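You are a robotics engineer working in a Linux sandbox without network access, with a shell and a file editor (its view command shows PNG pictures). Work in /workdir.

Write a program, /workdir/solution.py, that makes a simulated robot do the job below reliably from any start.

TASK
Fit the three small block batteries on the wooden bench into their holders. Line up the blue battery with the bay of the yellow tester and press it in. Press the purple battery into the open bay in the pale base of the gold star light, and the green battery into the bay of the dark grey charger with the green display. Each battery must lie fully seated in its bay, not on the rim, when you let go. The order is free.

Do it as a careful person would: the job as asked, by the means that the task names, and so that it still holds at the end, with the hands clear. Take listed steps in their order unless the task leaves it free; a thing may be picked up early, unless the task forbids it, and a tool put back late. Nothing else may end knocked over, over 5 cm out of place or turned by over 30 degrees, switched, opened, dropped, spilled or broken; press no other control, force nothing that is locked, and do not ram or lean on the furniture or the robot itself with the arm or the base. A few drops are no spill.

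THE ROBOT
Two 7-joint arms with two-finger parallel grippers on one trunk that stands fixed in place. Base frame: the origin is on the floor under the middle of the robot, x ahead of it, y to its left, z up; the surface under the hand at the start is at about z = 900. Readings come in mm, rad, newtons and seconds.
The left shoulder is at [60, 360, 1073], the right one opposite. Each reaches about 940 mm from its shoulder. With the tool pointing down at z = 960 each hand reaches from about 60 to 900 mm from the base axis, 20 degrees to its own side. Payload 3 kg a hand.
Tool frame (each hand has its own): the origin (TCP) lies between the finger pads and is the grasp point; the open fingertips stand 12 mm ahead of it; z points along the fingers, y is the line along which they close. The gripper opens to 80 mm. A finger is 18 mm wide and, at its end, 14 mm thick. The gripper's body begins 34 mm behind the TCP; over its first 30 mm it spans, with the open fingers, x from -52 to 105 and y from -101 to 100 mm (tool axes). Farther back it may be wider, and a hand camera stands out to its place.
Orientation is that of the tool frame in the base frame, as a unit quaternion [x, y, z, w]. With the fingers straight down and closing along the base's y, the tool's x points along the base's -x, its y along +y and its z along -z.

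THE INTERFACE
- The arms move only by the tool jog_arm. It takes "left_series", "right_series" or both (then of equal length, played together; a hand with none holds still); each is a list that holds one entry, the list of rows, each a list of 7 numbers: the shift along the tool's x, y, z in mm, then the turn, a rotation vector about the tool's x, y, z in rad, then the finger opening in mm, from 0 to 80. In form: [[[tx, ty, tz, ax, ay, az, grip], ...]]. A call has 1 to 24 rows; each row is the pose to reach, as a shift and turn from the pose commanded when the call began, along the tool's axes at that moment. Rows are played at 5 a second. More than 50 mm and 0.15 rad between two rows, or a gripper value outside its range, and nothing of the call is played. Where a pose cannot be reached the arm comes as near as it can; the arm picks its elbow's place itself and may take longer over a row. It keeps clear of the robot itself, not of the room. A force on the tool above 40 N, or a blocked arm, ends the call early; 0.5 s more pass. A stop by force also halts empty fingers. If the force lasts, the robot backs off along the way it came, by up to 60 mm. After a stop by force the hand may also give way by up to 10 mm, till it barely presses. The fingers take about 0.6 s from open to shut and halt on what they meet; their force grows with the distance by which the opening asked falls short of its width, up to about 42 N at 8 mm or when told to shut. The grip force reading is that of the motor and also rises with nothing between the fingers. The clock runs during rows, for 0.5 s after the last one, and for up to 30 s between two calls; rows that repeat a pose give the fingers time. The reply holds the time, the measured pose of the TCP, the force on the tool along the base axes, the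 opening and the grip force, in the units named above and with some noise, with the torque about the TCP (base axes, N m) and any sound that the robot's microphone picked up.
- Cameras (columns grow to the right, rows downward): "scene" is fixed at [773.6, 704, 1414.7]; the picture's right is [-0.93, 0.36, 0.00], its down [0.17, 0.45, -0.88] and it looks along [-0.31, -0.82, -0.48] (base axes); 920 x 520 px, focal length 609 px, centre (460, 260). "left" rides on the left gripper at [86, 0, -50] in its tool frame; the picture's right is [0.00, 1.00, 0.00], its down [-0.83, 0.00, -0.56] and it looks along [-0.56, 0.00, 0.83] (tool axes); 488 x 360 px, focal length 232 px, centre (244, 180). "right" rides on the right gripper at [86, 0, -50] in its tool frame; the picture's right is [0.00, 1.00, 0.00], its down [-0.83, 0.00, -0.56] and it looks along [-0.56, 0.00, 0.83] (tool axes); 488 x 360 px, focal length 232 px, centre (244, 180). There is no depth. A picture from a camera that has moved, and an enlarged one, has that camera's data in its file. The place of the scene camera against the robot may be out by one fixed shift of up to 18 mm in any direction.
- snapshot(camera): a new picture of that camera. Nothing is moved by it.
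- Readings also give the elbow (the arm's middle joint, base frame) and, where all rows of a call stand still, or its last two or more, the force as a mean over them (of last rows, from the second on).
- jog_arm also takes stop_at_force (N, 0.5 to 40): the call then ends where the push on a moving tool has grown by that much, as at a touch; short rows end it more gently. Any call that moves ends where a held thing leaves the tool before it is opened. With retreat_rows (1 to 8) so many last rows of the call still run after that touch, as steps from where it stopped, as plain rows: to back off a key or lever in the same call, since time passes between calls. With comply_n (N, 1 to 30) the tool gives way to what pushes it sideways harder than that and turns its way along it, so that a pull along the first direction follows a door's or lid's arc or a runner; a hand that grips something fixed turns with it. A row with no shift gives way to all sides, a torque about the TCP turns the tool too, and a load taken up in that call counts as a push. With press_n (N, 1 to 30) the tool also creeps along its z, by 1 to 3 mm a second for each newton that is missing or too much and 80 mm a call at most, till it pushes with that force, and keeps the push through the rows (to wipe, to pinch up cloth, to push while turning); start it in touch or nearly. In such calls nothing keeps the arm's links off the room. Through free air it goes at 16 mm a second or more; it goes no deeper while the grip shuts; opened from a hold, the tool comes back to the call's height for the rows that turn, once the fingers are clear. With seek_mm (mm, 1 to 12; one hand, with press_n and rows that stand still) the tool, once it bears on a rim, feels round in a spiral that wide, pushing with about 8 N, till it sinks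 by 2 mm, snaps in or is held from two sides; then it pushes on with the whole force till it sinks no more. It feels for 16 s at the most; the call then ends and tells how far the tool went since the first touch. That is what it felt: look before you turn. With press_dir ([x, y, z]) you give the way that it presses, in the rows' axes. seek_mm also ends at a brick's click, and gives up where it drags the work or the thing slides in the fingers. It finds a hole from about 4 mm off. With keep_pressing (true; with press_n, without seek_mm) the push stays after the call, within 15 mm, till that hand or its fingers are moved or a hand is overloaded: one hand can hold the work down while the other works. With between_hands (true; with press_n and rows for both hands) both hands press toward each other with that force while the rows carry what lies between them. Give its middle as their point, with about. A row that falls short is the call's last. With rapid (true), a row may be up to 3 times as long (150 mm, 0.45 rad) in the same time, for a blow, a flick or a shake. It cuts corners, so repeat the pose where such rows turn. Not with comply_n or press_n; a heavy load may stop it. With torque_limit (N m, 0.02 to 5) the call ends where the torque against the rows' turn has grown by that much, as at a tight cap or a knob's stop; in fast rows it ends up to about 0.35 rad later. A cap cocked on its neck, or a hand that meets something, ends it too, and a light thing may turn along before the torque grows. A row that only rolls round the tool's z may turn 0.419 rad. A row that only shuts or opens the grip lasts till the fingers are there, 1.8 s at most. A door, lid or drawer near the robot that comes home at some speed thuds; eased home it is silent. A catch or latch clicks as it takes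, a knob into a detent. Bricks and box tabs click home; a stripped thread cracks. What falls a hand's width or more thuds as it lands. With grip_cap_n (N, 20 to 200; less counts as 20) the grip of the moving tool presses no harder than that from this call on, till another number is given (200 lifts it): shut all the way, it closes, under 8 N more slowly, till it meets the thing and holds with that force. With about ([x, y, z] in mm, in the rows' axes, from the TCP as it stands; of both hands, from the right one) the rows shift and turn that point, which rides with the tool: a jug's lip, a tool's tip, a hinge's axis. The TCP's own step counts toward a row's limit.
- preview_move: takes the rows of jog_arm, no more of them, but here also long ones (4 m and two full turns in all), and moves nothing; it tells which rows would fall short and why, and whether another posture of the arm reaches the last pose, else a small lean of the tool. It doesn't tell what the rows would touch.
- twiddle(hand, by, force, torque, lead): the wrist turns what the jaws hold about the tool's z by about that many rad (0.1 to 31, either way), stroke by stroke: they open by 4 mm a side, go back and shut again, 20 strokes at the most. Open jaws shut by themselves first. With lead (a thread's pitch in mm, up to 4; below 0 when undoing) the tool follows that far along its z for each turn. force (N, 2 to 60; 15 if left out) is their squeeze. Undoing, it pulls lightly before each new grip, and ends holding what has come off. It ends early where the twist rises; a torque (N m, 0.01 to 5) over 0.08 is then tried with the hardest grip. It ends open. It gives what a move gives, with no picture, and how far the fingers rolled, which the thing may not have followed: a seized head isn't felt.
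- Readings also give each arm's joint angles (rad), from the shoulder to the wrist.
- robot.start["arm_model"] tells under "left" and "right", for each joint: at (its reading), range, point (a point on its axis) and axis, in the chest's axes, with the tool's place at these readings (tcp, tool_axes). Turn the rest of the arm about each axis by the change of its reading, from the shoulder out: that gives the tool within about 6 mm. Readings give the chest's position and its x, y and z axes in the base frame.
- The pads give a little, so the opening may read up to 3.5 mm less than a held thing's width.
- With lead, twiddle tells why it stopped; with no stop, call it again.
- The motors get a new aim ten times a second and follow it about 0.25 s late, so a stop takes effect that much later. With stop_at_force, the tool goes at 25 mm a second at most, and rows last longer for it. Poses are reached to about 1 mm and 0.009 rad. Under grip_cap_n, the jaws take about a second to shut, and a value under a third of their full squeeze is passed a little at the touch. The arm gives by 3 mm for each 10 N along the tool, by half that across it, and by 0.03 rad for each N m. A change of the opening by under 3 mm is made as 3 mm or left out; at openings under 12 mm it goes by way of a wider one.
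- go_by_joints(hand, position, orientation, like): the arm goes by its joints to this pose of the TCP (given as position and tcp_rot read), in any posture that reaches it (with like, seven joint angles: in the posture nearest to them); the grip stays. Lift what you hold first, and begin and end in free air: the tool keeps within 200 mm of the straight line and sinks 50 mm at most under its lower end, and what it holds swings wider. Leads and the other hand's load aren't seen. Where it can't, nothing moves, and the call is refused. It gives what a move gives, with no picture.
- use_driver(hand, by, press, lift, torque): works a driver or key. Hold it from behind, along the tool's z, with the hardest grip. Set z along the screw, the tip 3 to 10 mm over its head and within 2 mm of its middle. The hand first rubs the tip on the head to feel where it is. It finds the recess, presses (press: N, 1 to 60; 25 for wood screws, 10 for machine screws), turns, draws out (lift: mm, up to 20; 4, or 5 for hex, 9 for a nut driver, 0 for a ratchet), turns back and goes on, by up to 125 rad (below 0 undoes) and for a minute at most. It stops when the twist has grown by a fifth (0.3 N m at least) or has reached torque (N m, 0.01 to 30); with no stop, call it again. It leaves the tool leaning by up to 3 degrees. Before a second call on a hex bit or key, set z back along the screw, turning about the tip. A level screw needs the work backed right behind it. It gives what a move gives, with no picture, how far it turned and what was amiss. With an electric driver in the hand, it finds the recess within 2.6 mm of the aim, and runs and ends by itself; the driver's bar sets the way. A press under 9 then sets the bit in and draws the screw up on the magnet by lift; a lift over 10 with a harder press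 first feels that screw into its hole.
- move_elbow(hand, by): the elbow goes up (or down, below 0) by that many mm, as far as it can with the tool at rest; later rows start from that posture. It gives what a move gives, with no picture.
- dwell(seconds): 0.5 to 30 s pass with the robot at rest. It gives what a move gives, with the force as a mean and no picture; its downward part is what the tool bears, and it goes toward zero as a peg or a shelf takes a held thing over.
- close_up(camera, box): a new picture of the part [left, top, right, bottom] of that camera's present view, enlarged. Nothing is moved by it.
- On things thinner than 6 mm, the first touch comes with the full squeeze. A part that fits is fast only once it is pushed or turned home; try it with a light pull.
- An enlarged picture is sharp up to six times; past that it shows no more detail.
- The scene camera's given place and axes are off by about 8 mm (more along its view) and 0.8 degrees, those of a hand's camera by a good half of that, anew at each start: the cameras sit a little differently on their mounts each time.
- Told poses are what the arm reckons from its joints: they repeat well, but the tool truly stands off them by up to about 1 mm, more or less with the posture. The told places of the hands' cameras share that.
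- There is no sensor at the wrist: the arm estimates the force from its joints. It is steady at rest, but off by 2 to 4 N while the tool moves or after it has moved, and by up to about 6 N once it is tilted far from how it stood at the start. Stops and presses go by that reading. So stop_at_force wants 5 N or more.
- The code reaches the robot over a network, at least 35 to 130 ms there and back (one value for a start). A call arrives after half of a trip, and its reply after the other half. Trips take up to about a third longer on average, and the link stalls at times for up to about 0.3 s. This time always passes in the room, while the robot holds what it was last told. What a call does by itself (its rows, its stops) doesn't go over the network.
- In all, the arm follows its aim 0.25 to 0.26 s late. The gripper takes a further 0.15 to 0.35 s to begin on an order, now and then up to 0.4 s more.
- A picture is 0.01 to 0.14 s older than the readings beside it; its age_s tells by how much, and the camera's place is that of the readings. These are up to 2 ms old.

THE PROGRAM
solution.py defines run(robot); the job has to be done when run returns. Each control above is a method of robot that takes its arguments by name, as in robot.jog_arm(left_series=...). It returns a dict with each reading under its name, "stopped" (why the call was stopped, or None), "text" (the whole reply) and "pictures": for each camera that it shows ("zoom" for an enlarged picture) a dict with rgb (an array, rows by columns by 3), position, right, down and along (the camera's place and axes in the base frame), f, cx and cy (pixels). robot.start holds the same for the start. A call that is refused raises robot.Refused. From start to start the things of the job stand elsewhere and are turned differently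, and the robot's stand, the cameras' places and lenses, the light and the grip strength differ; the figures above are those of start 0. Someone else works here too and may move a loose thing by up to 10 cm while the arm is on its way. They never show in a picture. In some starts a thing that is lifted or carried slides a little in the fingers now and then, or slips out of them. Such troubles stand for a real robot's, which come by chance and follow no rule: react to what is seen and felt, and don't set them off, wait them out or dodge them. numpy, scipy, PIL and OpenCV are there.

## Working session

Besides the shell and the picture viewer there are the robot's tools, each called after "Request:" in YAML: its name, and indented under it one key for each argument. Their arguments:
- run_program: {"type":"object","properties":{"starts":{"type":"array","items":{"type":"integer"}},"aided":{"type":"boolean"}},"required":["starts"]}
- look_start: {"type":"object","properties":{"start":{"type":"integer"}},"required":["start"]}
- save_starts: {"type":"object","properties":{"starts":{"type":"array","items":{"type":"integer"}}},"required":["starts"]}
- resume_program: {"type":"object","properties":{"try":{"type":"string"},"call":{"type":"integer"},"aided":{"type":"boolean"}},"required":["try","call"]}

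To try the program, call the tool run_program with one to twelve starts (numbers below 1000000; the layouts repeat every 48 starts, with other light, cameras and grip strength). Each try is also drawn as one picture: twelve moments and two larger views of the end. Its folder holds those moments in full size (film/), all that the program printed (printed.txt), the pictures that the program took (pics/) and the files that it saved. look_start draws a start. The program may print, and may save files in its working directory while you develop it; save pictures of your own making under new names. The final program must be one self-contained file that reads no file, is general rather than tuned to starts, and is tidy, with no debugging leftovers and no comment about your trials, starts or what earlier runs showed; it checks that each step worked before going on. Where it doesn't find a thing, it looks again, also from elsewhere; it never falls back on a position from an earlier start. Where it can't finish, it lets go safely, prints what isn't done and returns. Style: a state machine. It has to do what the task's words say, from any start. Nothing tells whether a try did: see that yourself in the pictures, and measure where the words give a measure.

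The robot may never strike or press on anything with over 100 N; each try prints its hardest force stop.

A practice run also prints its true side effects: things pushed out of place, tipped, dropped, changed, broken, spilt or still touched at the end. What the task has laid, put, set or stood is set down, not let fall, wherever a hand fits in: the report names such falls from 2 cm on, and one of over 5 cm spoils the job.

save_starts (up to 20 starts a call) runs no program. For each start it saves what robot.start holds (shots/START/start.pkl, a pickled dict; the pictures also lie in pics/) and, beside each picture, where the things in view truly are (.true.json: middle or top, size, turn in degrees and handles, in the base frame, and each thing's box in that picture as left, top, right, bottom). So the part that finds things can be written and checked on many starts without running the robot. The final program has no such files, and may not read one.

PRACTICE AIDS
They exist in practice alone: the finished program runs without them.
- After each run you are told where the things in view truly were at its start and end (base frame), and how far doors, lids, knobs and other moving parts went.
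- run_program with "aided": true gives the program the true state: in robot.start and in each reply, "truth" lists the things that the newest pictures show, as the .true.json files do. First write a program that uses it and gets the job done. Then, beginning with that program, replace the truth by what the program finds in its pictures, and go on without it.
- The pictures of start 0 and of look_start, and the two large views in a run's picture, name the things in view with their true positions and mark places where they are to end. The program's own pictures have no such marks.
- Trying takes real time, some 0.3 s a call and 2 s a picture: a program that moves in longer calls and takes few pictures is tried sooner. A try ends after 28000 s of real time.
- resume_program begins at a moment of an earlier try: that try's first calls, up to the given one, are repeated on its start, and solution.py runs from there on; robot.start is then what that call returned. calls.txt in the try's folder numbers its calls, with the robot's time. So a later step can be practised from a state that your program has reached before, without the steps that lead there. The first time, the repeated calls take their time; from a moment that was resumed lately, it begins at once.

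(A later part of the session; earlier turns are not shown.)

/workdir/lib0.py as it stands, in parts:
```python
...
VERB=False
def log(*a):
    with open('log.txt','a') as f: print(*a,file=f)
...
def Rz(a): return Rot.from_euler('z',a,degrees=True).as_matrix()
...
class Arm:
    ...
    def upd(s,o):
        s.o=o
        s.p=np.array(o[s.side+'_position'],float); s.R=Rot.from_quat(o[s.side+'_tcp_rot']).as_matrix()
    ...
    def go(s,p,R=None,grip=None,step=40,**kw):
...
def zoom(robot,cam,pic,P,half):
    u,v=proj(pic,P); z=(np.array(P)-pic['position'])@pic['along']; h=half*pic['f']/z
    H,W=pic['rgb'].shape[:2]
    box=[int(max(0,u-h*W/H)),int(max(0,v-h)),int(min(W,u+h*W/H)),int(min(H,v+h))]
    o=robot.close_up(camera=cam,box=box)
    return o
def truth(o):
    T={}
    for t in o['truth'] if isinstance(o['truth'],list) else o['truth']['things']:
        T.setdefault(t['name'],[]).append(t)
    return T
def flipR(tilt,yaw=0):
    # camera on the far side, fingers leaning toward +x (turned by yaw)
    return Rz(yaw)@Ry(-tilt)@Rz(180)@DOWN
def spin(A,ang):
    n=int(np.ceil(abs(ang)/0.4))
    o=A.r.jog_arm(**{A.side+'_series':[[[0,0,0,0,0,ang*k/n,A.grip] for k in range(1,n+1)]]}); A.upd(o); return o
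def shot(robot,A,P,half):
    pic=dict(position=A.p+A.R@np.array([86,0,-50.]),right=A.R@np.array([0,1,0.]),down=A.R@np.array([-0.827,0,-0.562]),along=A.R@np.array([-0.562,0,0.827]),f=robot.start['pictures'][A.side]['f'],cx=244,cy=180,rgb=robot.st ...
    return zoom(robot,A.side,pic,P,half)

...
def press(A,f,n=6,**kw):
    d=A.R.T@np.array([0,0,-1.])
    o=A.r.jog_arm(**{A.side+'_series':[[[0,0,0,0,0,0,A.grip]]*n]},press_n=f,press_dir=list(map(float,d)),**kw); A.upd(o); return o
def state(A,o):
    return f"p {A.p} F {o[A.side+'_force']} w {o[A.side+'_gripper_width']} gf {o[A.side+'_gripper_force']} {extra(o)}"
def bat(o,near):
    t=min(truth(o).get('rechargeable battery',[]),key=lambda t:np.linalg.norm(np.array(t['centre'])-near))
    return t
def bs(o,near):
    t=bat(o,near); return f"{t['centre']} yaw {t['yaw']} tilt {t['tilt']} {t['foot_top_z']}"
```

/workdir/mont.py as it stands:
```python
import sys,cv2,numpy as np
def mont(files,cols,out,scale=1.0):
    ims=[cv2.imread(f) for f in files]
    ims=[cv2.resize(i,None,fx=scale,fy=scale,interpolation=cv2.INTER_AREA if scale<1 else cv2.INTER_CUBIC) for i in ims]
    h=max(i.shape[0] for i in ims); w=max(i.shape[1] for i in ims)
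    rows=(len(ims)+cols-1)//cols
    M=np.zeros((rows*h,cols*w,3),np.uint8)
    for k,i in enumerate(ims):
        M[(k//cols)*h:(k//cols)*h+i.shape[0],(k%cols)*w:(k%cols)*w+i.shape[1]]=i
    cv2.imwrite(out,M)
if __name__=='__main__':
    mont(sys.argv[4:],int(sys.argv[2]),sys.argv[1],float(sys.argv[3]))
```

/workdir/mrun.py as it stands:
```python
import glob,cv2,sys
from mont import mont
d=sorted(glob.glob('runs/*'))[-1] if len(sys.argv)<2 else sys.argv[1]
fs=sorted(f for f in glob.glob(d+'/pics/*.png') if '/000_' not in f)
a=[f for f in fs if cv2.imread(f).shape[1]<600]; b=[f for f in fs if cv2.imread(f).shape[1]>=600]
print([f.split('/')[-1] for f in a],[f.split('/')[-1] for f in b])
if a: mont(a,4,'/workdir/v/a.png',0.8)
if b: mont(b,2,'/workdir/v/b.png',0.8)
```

```bash
cd /workdir; d=$(ls -d runs/* | tail -1); cat $d/log.txt
```

```text
bench p [700.  239.8 914.9] F [-0.5, 1.0, 5.1] w 44.1 gf 0.1 
h 8 7.5 p [598.8 243.4 922.4] F [-1.0, -0.8, 0.2] w 47.1 gf 25.8 
   lifted p [600.  242.3 936.4] F [0.0, -0.2, -1.9] w 47.1 gf 25.6 
    [601.0, 242.0, 923.0] yaw -89.0 tilt 1 [915.0, 932.0]
   press 8 6.6 p [599.9 243.1 921.5] F [0.9, -0.3, 8.8] w 47.1 gf 25.9 
   press 20 6.3 p [599.8 243.  921.2] F [0.4, 0.8, 19.7] w 47.1 gf 25.3 
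   press 30 5.5 p [599.9 242.7 920.4] F [-0.8, 1.9, 29.4] w 47.1 gf 25.7 
left go [600.2 242.5 920.2] -> [598.4 242.8 915.2] F [-0.9, -0.1, 1.5] w 60.0 stopped in row 1 (left hand): the force on the tool passed its limit at 40 N (the readings are from after the stop); the commanded pose is now the measured one ang err 0.009
h 9 9.3 p [600.4 242.6 924.2] F [0.3, 0.0, -0.5] w 43.2 gf 26.1 
   lifted p [599.9 243.1 936.3] F [-0.5, 0.4, -1.1] w 43.2 gf 25.9 
    [600.0, 241.0, 921.0] yaw -91.0 tilt 1 [912.0, 930.0]
   press 8 9.2 p [599.9 242.9 924.1] F [-0.1, -1.4, 6.0] w 43.2 gf 25.8 
   press 20 9.0 p [599.8 243.  923.9] F [-0.5, -1.1, 21.5] w 43.2 gf 25.6 
   press 30 8.0 p [599.6 243.2 922.9] F [-3.0, 1.6, 28.1] w 43.2 gf 25.8 
left go [599.9 243.  922.8] -> [599.2 242.9 915.3] F [-2.0, -0.6, 2.8] w 60.3 stopped in row 1 (left hand): the force on the tool passed its limit at 40 N (the readings are from after the stop); the commanded pose is now the measured one ang err 0.015
h 10 10.5 p [600.  239.7 925.4] F [-0.4, -0.6, 0.8] w 43.2 gf 26.2 
   lifted p [600.5 240.4 938.4] F [-0.1, 1.0, -0.7] w 43.2 gf 26.2 
    [599.0, 239.0, 921.0] yaw -89.0 tilt 1 [912.0, 930.0]
   press 8 10.8 p [599.7 241.7 925.7] F [1.4, 0.6, 8.9] w 43.2 gf 26.4 
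   press 20 10.3 p [599.5 241.7 925.2] F [2.0, -1.0, 19.9] w 43.2 gf 26.1 
   press 30 7.9 p [599.4 241.5 922.8] F [-0.4, 2.2, 28.5] w 43.2 gf 26.0 
left go [599.5 241.3 923. ] -> [598.2 242.2 915.3] F [0.9, 0.1, 2.4] w 60.3 stopped in row 1 (left hand): the force on the tool passed its limit at 40 N (the readings are from after the stop); the commanded pose is now the measured one ang err 0.013
h 11 10.4 p [598.7 239.6 925.3] F [-0.8, -0.5, 1.5] w 43.2 gf 25.9 
   lifted p [599.  239.2 938.2] F [0.6, -0.6, -1.0] w 43.2 gf 26.1 
    [599.0, 237.0, 921.0] yaw -88.0 tilt 0 [913.0, 930.0]
   press 8 13.6 p [598.5 238.6 928.5] F [-1.1, 1.1, 6.7] w 42.9 gf 24.8 
   press 20 12.0 p [598.1 238.7 926.9] F [1.8, -1.7, 20.5] w 42.9 gf 24.9 
   press 30 11.7 p [597.8 238.7 926.6] F [2.0, -1.2, 30.4] w 42.9 gf 25.3 
h 12 12.3 p [601.1 235.4 927.2] F [-0.5, -1.1, -0.1] w 42.9 gf 26.1 
   lifted p [601.  234.6 939.1] F [0.5, 0.6, -1.3] w 42.9 gf 25.6 
    [600.0, 233.0, 921.0] yaw -89.0 tilt 1 [912.0, 930.0]
   press 8 12.0 p [601.3 235.  926.9] F [1.3, 0.0, 8.2] w 42.9 gf 25.5 
   press 20 11.8 p [601.  234.9 926.7] F [2.8, 0.6, 16.4] w 42.9 gf 25.7 
   press 30 11.7 p [600.7 234.9 926.6] F [3.7, 0.6, 27.4] w 42.9 gf 26.0 
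h 13 12.5 p [600.4 231.7 927.4] F [0.9, 0.1, -0.2] w 42.9 gf 26.5 
   lifted p [600.8 232.1 941. ] F [0.6, 1.0, -0.6] w 42.9 gf 26.6 
    [600.0, 230.0, 922.0] yaw -89.0 tilt 0 [914.0, 931.0]
   press 8 12.2 p [600.7 231.4 927.1] F [-0.2, 1.9, 9.7] w 42.9 gf 26.9 
   press 20 12.0 p [600.5 231.4 926.9] F [0.9, 2.4, 19.8] w 42.9 gf 26.0 
   press 30 11.2 p [600.1 231.4 926.1] F [2.8, 1.4, 28.2] w 43.2 gf 25.9 
left go [600.1 231.4 927.1] -> [599.2 231.5 923.1] F [0.0, -1.5, 1.6] w 43.2 stopped in row 1 (left hand): the force on the tool passed its limit at 40 N (the readings are from after the stop); the commanded pose is now the measured one ang err 0.015
```

```bash
cd /workdir; cat >> lib0.py <<'E'
def fine(A,p,R,tol=0.35,n=4):
    for i in range(n):
        e=np.linalg.norm(A.p-p); a=np.linalg.norm(Rot.from_matrix(A.R.T@R).as_rotvec())
        if VERB: log('    fine',np.round(A.p-p,1),round(a,4))
        if e<tol and a<0.004: break
        A.go(p,R)
E
cat > solution.py <<'E'
import sys; sys.path.insert(0,'/workdir')
import lib0
from lib0 import *
def run(robot):
    st=robot.start
    T=truth(st)
    tb=np.array(T['battery tester bay'][0]['top'])
    sc=st['pictures']['scene']
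    L=Arm(robot,'left')
    spin(L,np.pi-0.01)
    B=T['rechargeable battery'][0]; b=np.array(B['centre'])
    tilt=35; Rt=flipR(tilt); z0=915; h=12
    Rg=flipR(tilt,B['yaw']+90)
    L.go([b[0],b[1],1000],Rg,grip=60)
    lib0.VERB=True
    L.go([b[0],b[1]+1.5,z0+h],Rg); fine(L,np.array([b[0],b[1]+1.5,z0+h]),Rg,n=6)
    lib0.VERB=False
    p=L.p.copy()
    o=L.go(p,Rg,grip=0)
    o=robot.dwell(seconds=0.6); L.upd(o); log('h',h,round(L.p[2]-z0,1),state(L,o))
    o=L.go(p+[0,0,55],Rg); log('   lifted',state(L,o))
    o=shot(robot,L,L.p-[0,0,18],35); log('   ',bs(o,b))
    q=np.array([tb[0],tb[1]+1.5,z0+h+30+18])
    L.go([tb[0],tb[1],z0+h+55],Rt)
    lib0.VERB=True
    fine(L,q,Rt,n=6)
    lib0.VERB=False
    o=shot(robot,L,L.p-[0,0,25],35); log('   ',bs(o,tb))
    zoom(robot,'scene',sc,tb+[0,0,20],35)
    for f in (3,6,10,15,20,25):
        o=press(L,f,8); log('press',f,round(L.p[2]-z0-h-30,1),state(L,o))
        o=robot.close_up(camera='left',box=[154,200,334,333]); log('   ',bs(o,tb))
    zoom(robot,'scene',sc,tb+[0,0,20],35)
    o=press(L,2,8); log('unload',round(L.p[2]-z0-h-30,1),state(L,o))
    o=L.go(L.p,Rt,grip=60); log(state(L,o))
    L.go(L.p+[0,0,50],Rt)
    o=shot(robot,L,tb,35); log('   ',bs(o,tb))
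    zoom(robot,'scene',sc,tb+[0,0,20],35)
E
```

```text
(no output)
```

Request:
run_program:
  starts: [47]
  aided: true

```text
start 47: the program ran to its end; ended at 38 s after 40 calls; force stops 0; side effects: none; picture: runs/010_start47/film.png
truly, at the start (base frame, mm): rechargeable battery middle [599.0, 243.0, 908.0], turned -89.0 degrees; battery tester bay top [853.0, 150.0, 930.0], turned -90.0 degrees; rechargeable battery middle [617.0, -455.0, 908.0], turned -70.0 degrees; star light battery bay top [843.0, -345.0, 922.0], turned -90.0 degrees; rechargeable battery middle [549.0, 70.0, 908.0], turned 149.0 degrees; battery charger bay top [830.0, -60.0, 932.0], turned -90.0 degrees; battery tester test key middle [762.0, 150.0, 931.0], slid to -0.0 (shut 0.0, open 2.0); battery tester middle [808.0, 150.0, 921.0], turned -90.0 degrees; star marquee light middle [878.0, -380.0, 1075.0], turned -90.0 degrees; star light battery lid middle [881.0, -345.0, 954.0], turned to 85.0 degrees (shut 0.0, open 85.0); star marquee light power switch middle [833.0, -440.0, 923.0], slid to -0.0 (shut 0.0, open 2.0); hire bench second drawer middle [701.0, -193.0, 797.0], slid to 0.0 (shut 0.0, open 320.0); battery charger middle [810.0, -60.0, 922.0], turned -90.0 degrees
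truly, at the end (base frame, mm): rechargeable battery middle [853.0, 149.0, 939.0], turned -90.0 degrees; battery tester bay top [853.0, 150.0, 930.0], turned -90.0 degrees; rechargeable battery middle [617.0, -455.0, 908.0], turned -70.0 degrees; star light battery bay top [843.0, -345.0, 922.0], turned -90.0 degrees; rechargeable battery middle [549.0, 70.0, 908.0], turned 149.0 degrees; battery charger bay top [830.0, -60.0, 932.0], turned -90.0 degrees; battery tester middle [808.0, 150.0, 921.0], turned -90.0 degrees; battery tester test key middle [762.0, 150.0, 931.0], slid to -0.0 (shut 0.0, open 2.0); battery charger middle [810.0, -60.0, 922.0], turned -90.0 degrees; bubble machine power switch middle [938.0, 410.0, 1103.0], slid to -0.0 (shut 0.0, open 2.0); battery charger cord middle [1012.0, -103.0, 939.0]; hire bench first drawer middle [701.0, 342.0, 797.0], slid to 0.0 (shut 0.0, open 320.0); bubble wand wheel middle [873.0, 470.0, 1060.0], turned to 0.0 degrees (shut 0.0, open 360.0); bubble feed cup middle [843.0, 470.0, 951.0], turned -180.0 degrees; bubble machine cord middle [1085.0, 370.0, 927.0]; bubble machine middle [898.0, 470.0, 1000.0], turned -90.0 degrees
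truly, parts that move: battery tester test key slides from 0 (shut) to 2 (open) mm: -0 at the start, -0 to -0 on the way, -0 at the end; star light battery lid turns from 0 (shut) to 85 (open) degrees: 85 at the start, 85 to 85 on the way, 85 at the end; star marquee light power switch slides from 0 (shut) to 2 (open) mm: -0 at the start, -0 to -0 on the way, -0 at the end; hire bench second drawer slides from 0 (shut) to 320 (open) mm: 0 at the start, 0 to 0 on the way, 0 at the end; hire bench first drawer slides from 0 (shut) to 320 (open) mm: 0 at the start, 0 to 0 on the way, 0 at the end; bubble wand wheel turns from 0 (shut) to 360 (open) degrees: 0 at the start, 0 to 0 on the way, 0 at the end; bubble machine power switch slides from 0 (shut) to 2 (open) mm: -0 at the start, -0 to -0 on the way, -0 at the end
```

```bash
cd /workdir; d=$(ls -d runs/* | tail -1); cat $d/log.txt; python3 mrun.py
```

```text
left go [599.  244.5 927. ] -> [598.9 244.2 928.2] F [0.5, 0.0, 1.2] w 60.0 None ang err 0.004
    fine [-0.1 -0.3  1.2] 0.0038
left go [599.  244.5 927. ] -> [599.8 244.2 925.8] F [-0.8, -0.5, 2.2] w 60.0 None ang err 0.005
    fine [ 0.8 -0.3 -1.2] 0.0049
left go [599.  244.5 927. ] -> [598.7 245.  926.9] F [0.4, 0.1, 0.2] w 60.0 None ang err 0.009
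    fine [-0.3  0.5 -0.1] 0.0087
left go [599.  244.5 927. ] -> [598.7 245.1 926.8] F [-1.0, 0.3, 1.1] w 60.0 None ang err 0.006
    fine [-0.3  0.6 -0.2] 0.0064
left go [599.  244.5 927. ] -> [599.  244.  927.6] F [-0.8, 0.1, -1.3] w 60.0 None ang err 0.006
    fine [ 0.  -0.5  0.6] 0.0063
left go [599.  244.5 927. ] -> [599.1 244.2 927.1] F [0.9, -0.9, 0.3] w 60.0 None ang err 0.008
    fine [ 0.1 -0.3  0.1] 0.0082
left go [599.  244.5 927. ] -> [599.  244.1 927.1] F [-1.3, -0.5, 0.0] w 60.0 None ang err 0.009
h 12 12.1 p [598.9 244.3 927.1] F [-1.0, -0.6, 0.1] w 42.9 gf 25.6 
   lifted p [599.9 244.7 981. ] F [-0.2, -1.5, -1.0] w 42.9 gf 25.7 
    [600.0, 243.0, 963.0] yaw -89.0 tilt 0 [954.0, 971.0]
    fine [-0.8 -1.4  8. ] 0.0059
left go [853.  151.5 975. ] -> [853.  151.  974.6] F [-0.9, -0.5, -0.3] w 42.9 None ang err 0.007
    fine [ 0.  -0.5 -0.4] 0.0072
left go [853.  151.5 975. ] -> [853.2 151.6 974.6] F [-0.4, 0.0, 0.1] w 42.9 None ang err 0.007
    fine [ 0.2  0.1 -0.4] 0.0073
left go [853.  151.5 975. ] -> [853.2 151.7 975.4] F [-0.9, 0.1, 0.1] w 42.9 None ang err 0.007
    fine [0.2 0.2 0.4] 0.0069
left go [853.  151.5 975. ] -> [853.2 151.7 975.3] F [0.3, -0.7, -0.8] w 42.9 None ang err 0.009
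    fine [0.2 0.2 0.3] 0.0086
left go [853.  151.5 975. ] -> [853.3 151.7 975.2] F [1.0, 1.1, 0.2] w 42.9 None ang err 0.003
    fine [0.3 0.2 0.2] 0.0032
left go [853.  151.5 975. ] -> [852.3 151.6 974. ] F [0.0, 1.7, -0.4] w 42.9 None ang err 0.007
    [852.0, 150.0, 956.0] yaw -90.0 tilt 0 [947.0, 964.0]
press 3 11.7 p [852.5 151.4 968.7] F [-1.5, 0.0, 0.1] w 42.9 gf 25.7 
    [853.0, 150.0, 950.0] yaw -90.0 tilt 0 [942.0, 959.0]
press 6 0.8 p [852.6 151.5 957.8] F [0.5, 0.5, 5.0] w 42.9 gf 26.3 
    [853.0, 150.0, 939.0] yaw -90.0 tilt 0 [931.0, 948.0]
press 10 0.8 p [852.8 151.5 957.8] F [-0.2, 1.1, 9.1] w 42.9 gf 25.6 
    [853.0, 150.0, 939.0] yaw -90.0 tilt 0 [931.0, 948.0]
press 15 0.7 p [853.  151.5 957.7] F [-0.8, 1.6, 14.3] w 42.9 gf 26.1 
    [853.0, 149.0, 939.0] yaw -90.0 tilt 0 [931.0, 948.0]
press 20 0.7 p [853.  151.4 957.7] F [0.4, 2.1, 19.6] w 42.9 gf 26.7 
    [853.0, 149.0, 939.0] yaw -90.0 tilt 0 [931.0, 948.0]
press 25 0.6 p [853.1 151.4 957.6] F [-0.6, 2.6, 24.8] w 42.9 gf 26.1 
    [853.0, 149.0, 939.0] yaw -90.0 tilt 0 [931.0, 948.0]
unload 0.8 p [853.  151.4 957.8] F [0.8, -0.8, 1.6] w 42.9 gf 26.6 
p [853.  151.4 957.7] F [1.5, -0.5, 0.5] w 60.0 gf 0.0 
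    [853.0, 149.0, 939.0] yaw -90.0 tilt 0 [931.0, 948.0]
['015_zoom.png', '024_zoom.png', '028_zoom.png', '030_zoom.png', '032_zoom.png', '035_zoom.png', '037_zoom.png', '039_zoom.png', '045_zoom.png'] ['025_zoom.png', '040_zoom.png', '046_zoom.png']
```

```bash
cd /workdir; python3 - <<'E'
import cv2,numpy as np
P='/workdir/runs/010_start47/pics/'
a=np.hstack([cv2.imread(P+f) for f in ('024_zoom.png','039_zoom.png','045_zoom.png')])
b=np.hstack([cv2.imread(P+f)[80:480,216:704] for f in ('025_zoom.png','040_zoom.png','046_zoom.png')])
cv2.imwrite('/workdir/v/a.png',np.vstack([a,b]))
E
```

```text
(no output)
```

View /workdir/v/a.png

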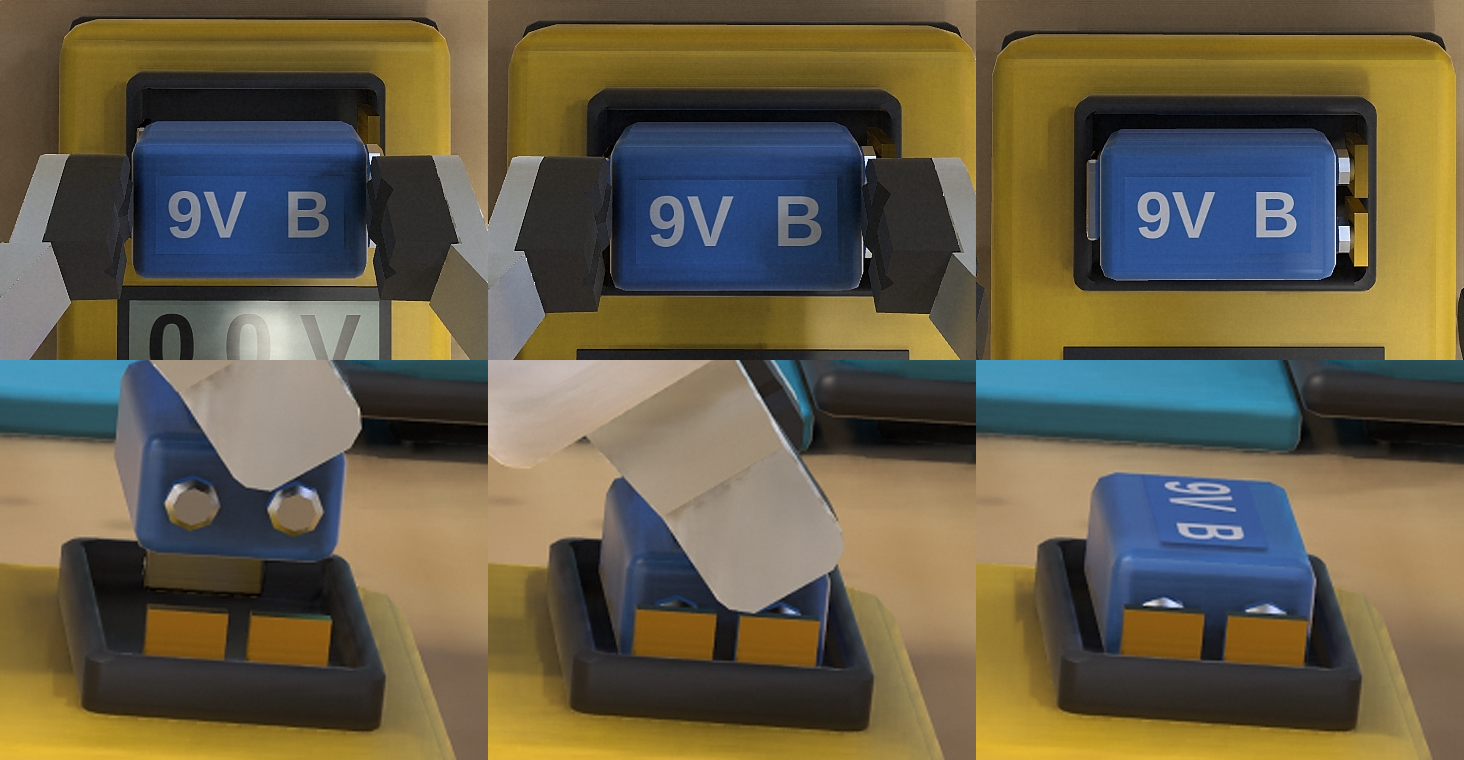

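```bash
cd /workdir; cat > vt.py <<'E'
import numpy as np, cv2, json
def load(path):
    p=json.load(open(path+'.json')); 
    for k in ('position','right','down','along'): p[k]=np.array(p[k],float)
    p['rgb']=cv2.imread(path+'.png')[:,:,::-1].copy(); return p
def proj(pic,P):
    d=np.asarray(P,float)-pic['position']; z=d@pic['along']
    return np.stack([pic['cx']+pic['f']*(d@pic['right'])/z,pic['cy']+pic['f']*(d@pic['down'])/z],-1)
def ray(pic,u,v):
    return pic['along']+pic['right']*(u-pic['cx'])/pic['f']+pic['down']*(v-pic['cy'])/pic['f']
def tri(obs):
    A=np.zeros((3,3)); b=np.zeros(3)
    for pic,u,v in obs:
        d=ray(pic,u,v); d/=np.linalg.norm(d); M=np.eye(3)-np.outer(d,d); A+=M; b+=M@pic['position']
    P=np.linalg.solve(A,b); return P,[np.round(proj(p,P)-[u,v],1).tolist() for p,u,v in obs]
def onplane(pic,u,v,axis,val):
    d=ray(pic,u,v); return pic['position']+d*(val-pic['position'][axis])/d[axis]
def rect(pic,c,ex,ey,hw,hh,res):
    a=np.arange(-hw,hw+1e-6,res); b=np.arange(-hh,hh+1e-6,res)
    P=np.array(c,float)+a[None,:,None]*np.array(ex,float)+b[:,None,None]*np.array(ey,float)
    uv=(proj(pic,P)-0.5).astype(np.float32)
    return cv2.remap(pic['rgb'],uv[...,0],uv[...,1],cv2.INTER_CUBIC)
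def save(name,rgb): cv2.imwrite('/workdir/v/'+name,np.ascontiguousarray(rgb[:,:,::-1]))
E
python3 - <<'E'
import sys; sys.path.insert(0,'/workdir')
from vt import *
np.set_printoptions(precision=1,suppress=True)
D='/workdir/runs/006_start47/pics/'
p={n:load(D+n) for n in ['007_zoom','010_zoom','012_zoom','015_zoom','018_zoom','020_zoom','023_zoom','030_right','033_right','035_right','037_right','008_zoom','031_zoom']}
a,b,c,d=[p[n] for n in ('007_zoom','010_zoom','012_zoom','015_zoom')]
T=np.array([853,150,930.])
def s(name,obs,o=T):
    P,r=tri(obs); print(name,P-o,r)
s('brass far outer',[(a,896-488,127),(b,1381-976,121),(c,1877-1464,124),(d,400,488-360)])
s('brass near outer',[(a,899-488,265),(b,1384-976,250),(c,1887-1464,262),(d,397,625-360)])
s('brass near inner',[(a,884-488,265),(b,1369-976,250),(c,1873-1464,262),(d,382,625-360)])
s('clip far',[(a,594-488,147),(b,1080-976,148),(c,1571-1464,145),(d,106,507-360)])
s('clip near',[(a,592-488,238),(b,1078-976,234),(c,1573-1464,236),(d,100,598-360)])
S=np.array([843,-345,922.])
e,f,g,h=[p[n] for n in ('030_right','033_right','035_right','037_right')]
s('lid front top L',[(e,680-488,849-720),(f,1495-1464,848-720),(g,330,1207-1080),(h,786-488,1244-1080)],S)
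s('lid front top R',[(e,780-488,849-720),(f,1596-1464,848-720),(g,450,1207-1080),(h,857-488,1244-1080)],S)
s('tab back L',[(e,706-488,808-720),(f,1510-1464,808-720),(g,382,1169-1080),(h,817-488,1221-1080)],S)
s('star foot tip L',[(e,655-488,769-720),(g,323,1130-1080),(h,779-488,1190-1080)],S)
s('bulb low L',[(e,689-488,733-720),(g,420,1094-1080),(h,824-488,1183-1080)],S)
s('base near L',[(e,657-488,941-720),(f,1507-1464,943-720),(g,290,1301-1080),(h,762-488,1301-1080)],S)
s('base far L',[(e,665-488,781-720),(f,1530-1464,784-720),(g,287,1141-1080),(h,761-488,1190-1080)],S)
s('base near R',[(e,880-488,941-720),(f,1731-1464,943-720),(h,912-488,1301-1080)],S)
# hand in side view: tcp = tb+[-20,0,70], tilt 45
from lib0 import flipR
R=flipR(45); tcp=T+[-20,0,70]; z=p['008_zoom']
for n,(u,v) in dict(cam1=(594,119),cam2=(589,61),cam3=(531,69),cam4=(538,128),box1=(341,344),box2=(289,288),box3=(378,312),box4=(315,258),brk=(412,152)).items():
    print(n,R.T@(onplane(z,u,v,1,150-13)-tcp))
for n,(u,v) in dict(tip=(516,391),tip2=(533,372)).items():
    print(n,R.T@(onplane(z,u,v,1,150-52)-tcp))
E
```

```text
brass far outer [  9.1 -27.5   4.1] [[-4.0, -1.3], [5.6, 0.9], [-0.0, 0.9], [-1.7, -0.7]]
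brass near outer [-14.1 -27.3   3.7] [[-4.0, -1.6], [6.1, 2.4], [0.4, -0.1], [-2.7, -1.0]]
brass near inner [-14.1 -24.8   3.9] [[-3.8, -1.5], [6.3, 2.1], [0.1, 0.0], [-2.8, -1.0]]
clip far [ 5.6 25.8  0.1] [[-3.9, -1.3], [5.3, 0.9], [-0.1, 0.3], [-1.6, 0.3]]
clip near [-10.1  25.8  -0.3] [[-4.0, -1.1], [5.5, 1.6], [0.2, -0.0], [-2.0, -0.3]]
lid front top L [25.1 44.4 33.3] [[-6.8, -0.7], [4.9, 1.7], [1.8, 0.8], [1.5, -1.1]]
lid front top R [ 20.9 -32.6  43.6] [[-0.4, -1.1], [-0.1, 1.4], [-1.8, -0.1], [1.3, -0.1]]
tab back L [42.6 18.2 58. ] [[-1.1, -0.1], [1.6, 1.6], [1.9, -1.8], [-0.5, 0.2]]
star foot tip L [79.4 54.7 50.1] [[1.2, -1.7], [-2.5, -3.2], [0.7, 2.9]]
bulb low L [62.8 21.7 95.1] [[1.2, -2.6], [-4.6, -4.5], [1.5, 3.7]]
base near L [-42.3  69.  -16.3] [[-0.5, -0.3], [0.4, -0.6], [-0.4, -0.6], [0.4, 1.0]]
base far L [114.   67.1  -9.5] [[0.2, 0.1], [-0.1, 0.1], [-0.5, -0.3], [0.3, 0.1]]
base near R [ -42.4 -132.8  -19.1] [[-1.3, -0.2], [0.2, -0.5], [0.8, 0.5]]
cam1 [ 99.6  13.  -56. ]
cam2 [114.4  13.  -77.1]
cam3 [ 94.4  13.  -91.2]
cam4 [ 79.7  13.  -69.2]
box1 [-48.8  13.  -52.4]
box2 [-48.6  13.  -88.1]
box3 [-26.4  13.  -52.6]
box4 [-30.6  13.  -90.8]
brk [ 33.1  13.  -98.2]
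tip [-0.9 52.   7.6]
tip2 [10.1 52.   5.8]
```

```bash
cd /workdir; cat > solution.py <<'E'
import sys; sys.path.insert(0,'/workdir')
import lib0
from lib0 import *
def run(robot):
    st=robot.start
    T=truth(st)
    cb=np.array(T['battery charger bay'][0]['top']); sb=np.array(T['star light battery bay'][0]['top'])
    sc=st['pictures']['scene']
    A=Arm(robot,'right')
    spin(A,-np.pi+0.01)
    tilt=42; Rt=flipR(tilt)
    def close(b,yaw,h,z0):
        Rg=flipR(tilt,yaw+90); ax=np.array([np.cos(np.radians(yaw)),np.sin(np.radians(yaw)),0])
        c=b-1.5*ax-2*Rz(yaw+90)[:,0]
        A.go([c[0],c[1],z0+40],Rg,grip=60)
        q=np.array([c[0],c[1],z0+h]); A.go(q,Rg); 
        for i in range(4):
            if abs(A.p[2]-q[2])<0.25: break
            A.go(q,Rg)
        p=A.p.copy(); o=A.go(p,Rg,grip=0); log('h',h,round(A.p[2]-z0,1),state(A,o))
        return p,Rg
    def rows_txt(o): return o['text']
    o=robot.preview_move(right_series=[[[0,0,50,0,0,0,80],[500,0,200,0,0,0,80],[0,0,200,0,0,-2,80]]]); log(o)
    o=robot.preview_move(right_series=[[[0,0,50,0,0,0,80]]]); log(o)
    B=T['rechargeable battery'][2]; b=np.array(B['centre'])
    A.go([b[0]+40,b[1]-60,1000],Rt,grip=60); A.go([b[0]+40,b[1]-60,920],Rt)
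    o=press(A,5,8); z0=A.p[2]; log('bench',state(A,o))
    A.go(A.p+[0,0,50],Rt)
    for h in (12,12.5,13,13.5,14,14.5,15):
        p,Rg=close(b,B['yaw'],h,z0)
        o=A.go(p+[0,0,14],Rg); log('   lifted',state(A,o))
        if A.o['right_gripper_width']>40:
            rows=[[0,25*(-1)**k,0,0,0,0,0] for k in range(5)]+[[0,0,0,0,0,0,0]]
            o=robot.jog_arm(right_series=[rows]); A.upd(o); log('   shaken',state(A,o))
        o=shot(robot,A,b,35); log('   ',bs(o,b))
        if A.o['right_gripper_width']>40:
            A.go(p+[0,0,1],Rg)
        A.go(A.p,Rg,grip=60)
        A.go([b[0],b[1],960],Rg)
        o=shot(robot,A,b,35); B=bat(o,b); b=np.array(B['centre'])
    for B,bay in ((B,cb),(T['rechargeable battery'][1],sb)):
        b=np.array(B['centre']); h=12
        A.go([b[0],b[1],990],flipR(tilt,B['yaw']+90))
        p,Rg=close(b,B['yaw'],h,z0)
        zb=z0+h+bay[2]-900
        A.go([p[0],p[1],zb+20],Rg)
        q=np.array([bay[0]-2,bay[1]+1.5,zb+16])
        A.go(q+[-50,0,4],Rt); shot(robot,A,bay+[-20,0,20],55)
        A.go(q+[0,0,4],Rt); fine(A,q,Rt)
        o=shot(robot,A,A.p-[0,0,25],35); log('   ',bs(o,bay))
        zoom(robot,'scene',sc,bay+[0,0,70],110)
        for f in (6,20):
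            o=press(A,f,10); log('press',f,round(A.p[2]-zb,1),state(A,o))
        o=press(A,2,8); log('unload',round(A.p[2]-zb,1),state(A,o))
        o=robot.snapshot(camera='right'); log('   ',bs(o,bay))
        o=A.go(A.p+[0,0,3],Rt,step=0.5); log('pull',round(A.p[2]-zb,1),state(A,o))
        o=shot(robot,A,bay,35); log('   ',bs(o,bay))
        o=press(A,8,10); o=press(A,2,8)
        o=A.go(A.p,Rt,grip=60); log(state(A,o))
        A.go(A.p+[0,0,20],Rt); A.go(A.p+[-40,0,40],Rt)
        o=shot(robot,A,bay+[-20,0,0],60); log('   ',bs(o,bay))
        A.go([700,A.p[1],1000],Rt)
E
```

```text
(no output)
```

Request:
run_program:
  starts: [13]
  aided: true

```text
start 13: the program ran to its end; ended at 136 s after 141 calls; force stops 0; side effects: none; picture: runs/011_start13/film.png
truly, at the start (base frame, mm): rechargeable battery middle [709.0, 160.0, 908.0], turned 146.0 degrees; battery tester bay top [853.0, 250.0, 930.0], turned -90.0 degrees; rechargeable battery middle [759.0, -221.0, 908.0], turned -115.0 degrees; star light battery bay top [843.0, -245.0, 922.0], turned -90.0 degrees; rechargeable battery middle [642.0, -151.0, 908.0], turned -104.0 degrees; battery charger bay top [830.0, 40.0, 932.0], turned -90.0 degrees; star marquee light power switch middle [833.0, -340.0, 923.0], slid to -0.0 (shut 0.0, open 2.0); battery tester test key middle [762.0, 250.0, 931.0], slid to -0.0 (shut 0.0, open 2.0); star marquee light middle [878.0, -280.0, 1075.0], turned -90.0 degrees; star light battery lid middle [881.0, -245.0, 954.0], turned to 85.0 degrees (shut 0.0, open 85.0)
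truly, at the end (base frame, mm): rechargeable battery middle [709.0, 160.0, 908.0], turned 146.0 degrees; battery tester bay top [853.0, 250.0, 930.0], turned -90.0 degrees; rechargeable battery middle [843.0, -245.0, 931.0], turned -90.0 degrees; star light battery bay top [843.0, -245.0, 922.0], turned -90.0 degrees; rechargeable battery middle [831.0, 40.0, 941.0], turned -90.0 degrees; battery charger bay top [830.0, 40.0, 932.0], turned -90.0 degrees; star marquee light power switch middle [833.0, -340.0, 923.0], slid to -0.0 (shut 0.0, open 2.0); star light battery lid middle [881.0, -245.0, 954.0], turned to 85.0 degrees (shut 0.0, open 85.0); star marquee light middle [878.0, -280.0, 1075.0], turned -90.0 degrees; hire bench second drawer middle [701.0, -93.0, 797.0], slid to 0.0 (shut 0.0, open 320.0); battery charger middle [810.0, 40.0, 922.0], turned -90.0 degrees; battery charger cord middle [1012.0, -3.0, 939.0]; battery tester test key middle [762.0, 250.0, 931.0], slid to -0.0 (shut 0.0, open 2.0); mirror ball globe middle [918.0, -620.0, 1065.0], turned to -0.0 degrees (shut 0.0, open 360.0)
truly, parts that move: star marquee light power switch slides from 0 (shut) to 2 (open) mm: -0 at the start, -0 to -0 on the way, -0 at the end; battery tester test key slides from 0 (shut) to 2 (open) mm: -0 at the start, -0 to -0 on the way, -0 at the end; star light battery lid turns from 0 (shut) to 85 (open) degrees: 85 at the start, 85 to 85 on the way, 85 at the end; hire bench second drawer slides from 0 (shut) to 320 (open) mm: 0 at the start, 0 to 0 on the way, 0 at the end; mirror ball power switch slides from 0 (shut) to 2 (open) mm: -0 at the start, -0 to -0 on the way, -0 at the end; hire bench first drawer slides from 0 (shut) to 320 (open) mm: 0 at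 the start, 0 to 0 on the way, 0 at the end; mirror ball globe turns from 0 (shut) to 360 (open) degrees: -0 at the start, -0 to -0 on the way, -0 at the end
```

```bash
cd /workdir; d=$(ls -d runs/* | tail -1); cat $d/log.txt | cut -c1-900; ls $d/pics/*.png | tail -12 | xargs -n1 basename | tr '\n' ' '
```

```text
{'stopped': None, 'text': 'right hand would fall short: row 2, 3 (row 2: the arm is stretched; short by 204.0 mm and 0.0 rad; another posture of the arm reaches the last pose)', 'right hand would fall short': 'row 2, 3 (row 2: the arm is stretched; short by 204.0 mm and 0.0 rad; another posture of the arm reaches the last pose)', 'truth': [{'name': 'rechargeable battery', 'centre': [709.0, 160.0, 908.0], 'size': [48.0, 26.0, 17.0], 'yaw': 146.0, 'tilt': 0, 'foot_top_z': [900.0, 917.0]}, {'name': 'battery tester bay', 'top': [853.0, 250.0, 930.0], 'size': [54.0, 32.0], 'yaw': -90.0}, {'name': 'rechargeable battery', 'centre': [759.0, -221.0, 908.0], 'size': [48.0, 26.0, 17.0], 'yaw': -115.0, 'tilt': 0, 'foot_top_z': [900.0, 917.0]}, {'name': 'star light battery bay', 'top': [843.0, -245.0, 922.0], 'size': [54.0, 32.0], 'yaw': -90.0}, {'name': 'rechargeable battery', 'centre': [642.0, -151
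{'stopped': None, 'text': 'every row is in reach', 'every row is in reach': '', 'truth': [{'name': 'rechargeable battery', 'centre': [709.0, 160.0, 908.0], 'size': [48.0, 26.0, 17.0], 'yaw': 146.0, 'tilt': 0, 'foot_top_z': [900.0, 917.0]}, {'name': 'battery tester bay', 'top': [853.0, 250.0, 930.0], 'size': [54.0, 32.0], 'yaw': -90.0}, {'name': 'rechargeable battery', 'centre': [759.0, -221.0, 908.0], 'size': [48.0, 26.0, 17.0], 'yaw': -115.0, 'tilt': 0, 'foot_top_z': [900.0, 917.0]}, {'name': 'star light battery bay', 'top': [843.0, -245.0, 922.0], 'size': [54.0, 32.0], 'yaw': -90.0}, {'name': 'rechargeable battery', 'centre': [642.0, -151.0, 908.0], 'size': [48.0, 26.0, 17.0], 'yaw': -104.0, 'tilt': 0, 'foot_top_z': [900.0, 917.0]}, {'name': 'battery charger bay', 'top': [830.0, 40.0, 932.0], 'size': [54.0, 32.0], 'yaw': -90.0}, {'name': 'star marquee light power switch', 'centre': [83
bench p [ 682.1 -211.4  915. ] F [0.7, 0.3, 2.5] w 59.9 gf 0.1 
h 12 12.2 p [ 640.8 -150.1  927.2] F [1.1, -0.3, 3.1] w 43.4 gf 22.3 
   lifted p [ 639.8 -149.8  940.7] F [0.7, 1.0, 1.9] w 43.4 gf 21.9 
   shaken p [ 639.9 -149.6  941.2] F [1.9, -0.7, 1.7] w 43.4 gf 22.4 
    [640.0, -151.0, 923.0] yaw -104.0 tilt 0 [914.0, 931.0]
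h 12.5 12.5 p [ 639.5 -150.6  927.5] F [1.0, 0.1, 2.1] w 43.1 gf 22.0 
   lifted p [ 639.8 -151.2  941. ] F [0.7, 0.1, 0.9] w 43.1 gf 22.1 
   shaken p [ 640.  -150.6  941.6] F [0.5, 0.3, 1.2] w 43.1 gf 21.5 
    [642.0, -153.0, 923.0] yaw -104.0 tilt 0 [914.0, 931.0]
h 13 12.7 p [ 639.4 -151.4  927.7] F [1.4, -0.2, 2.5] w 43.1 gf 21.5 
   lifted p [ 639.7 -151.3  942. ] F [0.7, -0.4, 0.3] w 43.1 gf 21.7 
   shaken p [ 639.6 -152.6  942.3] F [0.4, -0.5, 2.2] w 43.1 gf 21.4 
    [641.0, -154.0, 923.0] yaw -104.0 tilt 0 [915.0, 932.0]
h 13.5 13.9 p [ 639.8 -150.2  928.9] F [1.9, -0.4, 2.3] w 42.8 gf 21.7 
   lifted p [ 639.9 -149.9  942.4] F [1.4, -0.4, 1.0] w 42.8 gf 21.9 
   shaken p [ 639.8 -149.7  942.6] F [1.6, -0.6, 0.8] w 42.8 gf 21.8 
    [641.0, -152.0, 921.0] yaw -104.0 tilt 1 [912.0, 930.0]
h 14 13.7 p [ 639.6 -150.7  928.7] F [1.5, 0.0, 3.1] w 42.8 gf 21.9 
   lifted p [ 639.4 -150.9  942.7] F [1.0, -0.9, 1.3] w 42.8 gf 21.5 
   shaken p [ 639.  -151.3  943.8] F [0.1, 0.6, 2.7] w 42.8 gf 22.7 
    [640.0, -153.0, 923.0] yaw -104.0 tilt 0 [914.0, 932.0]
h 14.5 14.3 p [ 638.8 -151.4  929.3] F [1.1, -0.5, 1.4] w 42.8 gf 21.9 
   lifted p [ 639.1 -151.2  942.8] F [-0.1, 0.3, 2.2] w 42.8 gf 21.7 
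   shaken p [ 639.2 -152.5  943.6] F [1.2, -0.4, 1.3] w 42.8 gf 0.0 
    [640.0, -153.0, 908.0] yaw -104.0 tilt 0 [900.0, 917.0]
right go [ 638.8 -151.8  930. ] -> [ 639.1 -151.8  939.5] F [2.2, -0.1, 2.4] w 3.6 stopped in row 1 (right hand): the held thing left the tool; the commanded pose is now the measured one ang err 0.006
h 15 15.3 p [ 638.8 -150.6  930.3] F [1.9, -0.7, 2.3] w 42.8 gf 21.9 
   lifted p [ 638.8 -150.6  944. ] F [2.0, 0.4, 0.9] w 42.8 gf 22.6 
   shaken p [ 636.3 -165.6  944.8] F [1.7, 2.5, 2.2] w 0.0 gf 17.3 stopped in row 4 (right hand): the held thing left the tool; the commanded pose is now the measured one
    [638.0, -147.0, 908.0] yaw -106.0 tilt 0 [900.0, 917.0]
h 12 11.9 p [ 636.  -145.2  926.9] F [0.7, -1.4, 1.9] w 43.4 gf 22.0 
    [830.0, 40.0, 956.0] yaw -90.0 tilt 5 [946.0, 966.0]
press 6 4.7 p [828.6  41.3 963.7] F [1.4, -0.9, 1.7] w 42.8 gf 21.5 
press 20 1.5 p [828.4  41.9 960.5] F [-1.0, -2.4, 19.2] w 43.1 gf 21.2 
unload 2.6 p [828.7  42.  961.6] F [1.3, 0.2, 1.9] w 43.1 gf 21.4 
    [831.0, 40.0, 943.0] yaw -90.0 tilt 0 [934.0, 951.0]
pull 5.9 p [828.7  41.8 964.9] F [1.2, 1.2, 1.7] w 42.8 gf 21.1 
    [831.0, 40.0, 943.0] yaw -90.0 tilt 2 [934.0, 952.0]
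p [828.7  42.1 965.5] F [0.5, 0.2, 1.8] w 59.9 gf 0.0 
    [831.0, 40.0, 941.0] yaw -90.0 tilt 0 [933.0, 950.0]
h 12 12.2 p [ 757.9 -219.4  927.2] F [1.9, 0.0, 1.5] w 43.4 gf 22.2 
    [842.0, -245.0, 946.0] yaw -90.0 tilt 0 [937.0, 955.0]
press 6 5.4 p [ 841.  -243.2  954.4] F [1.6, 0.6, 2.1] w 43.1 gf 21.7 
press 20 0.9 p [ 841.2 -242.8  949.9] F [-1.3, -2.3, 19.9] w 43.1 gf 21.7 
unload 2.3 p [ 841.5 -242.9  951.3] F [1.3, 0.1, 1.9] w 43.1 gf 21.8 
    [843.0, -245.0, 933.0] yaw -90.0 tilt 1 [924.0, 941.0]
pull 5.1 p [ 841.6 -243.1  954.1] F [0.9, -0.8, 1.2] w 43.1 gf 21.4 
    [843.0, -245.0, 936.0] yaw -90.0 tilt 1 [927.0, 944.0]
p [ 841.5 -242.8  951.3] F [1.6, -1.0, 2.2] w 60.2 gf 0.0 
    [843.0, -245.0, 931.0] yaw -90.0 tilt 0 [923.0, 940.0]
107_zoom.png 113_zoom.png 114_zoom.png 119_right.png 122_zoom.png 129_zoom.png 143_zoom.png 146_zoom.png 147_zoom.png 152_right.png 154_zoom.png 161_zoom.png 
```

```bash
cd /workdir; python3 - <<'E'
import cv2,numpy as np
P='/workdir/runs/011_start13/pics/'
a=np.hstack([cv2.imread(P+f) for f in ('107_zoom.png','119_right.png','129_zoom.png','143_zoom.png')])
b=np.hstack([cv2.resize(cv2.imread(P+f),(488,360)) if i else cv2.imread(P+f)[40:400,:976][:, :920] for i,f in enumerate(('147_zoom.png','146_zoom.png','161_zoom.png'))])
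b=np.pad(b,((0,0),(0,a.shape[1]-b.shape[1]),(0,0)))
cv2.imwrite('/workdir/v/a.png',np.vstack([a,b]))
E
```

```text
(no output)
```

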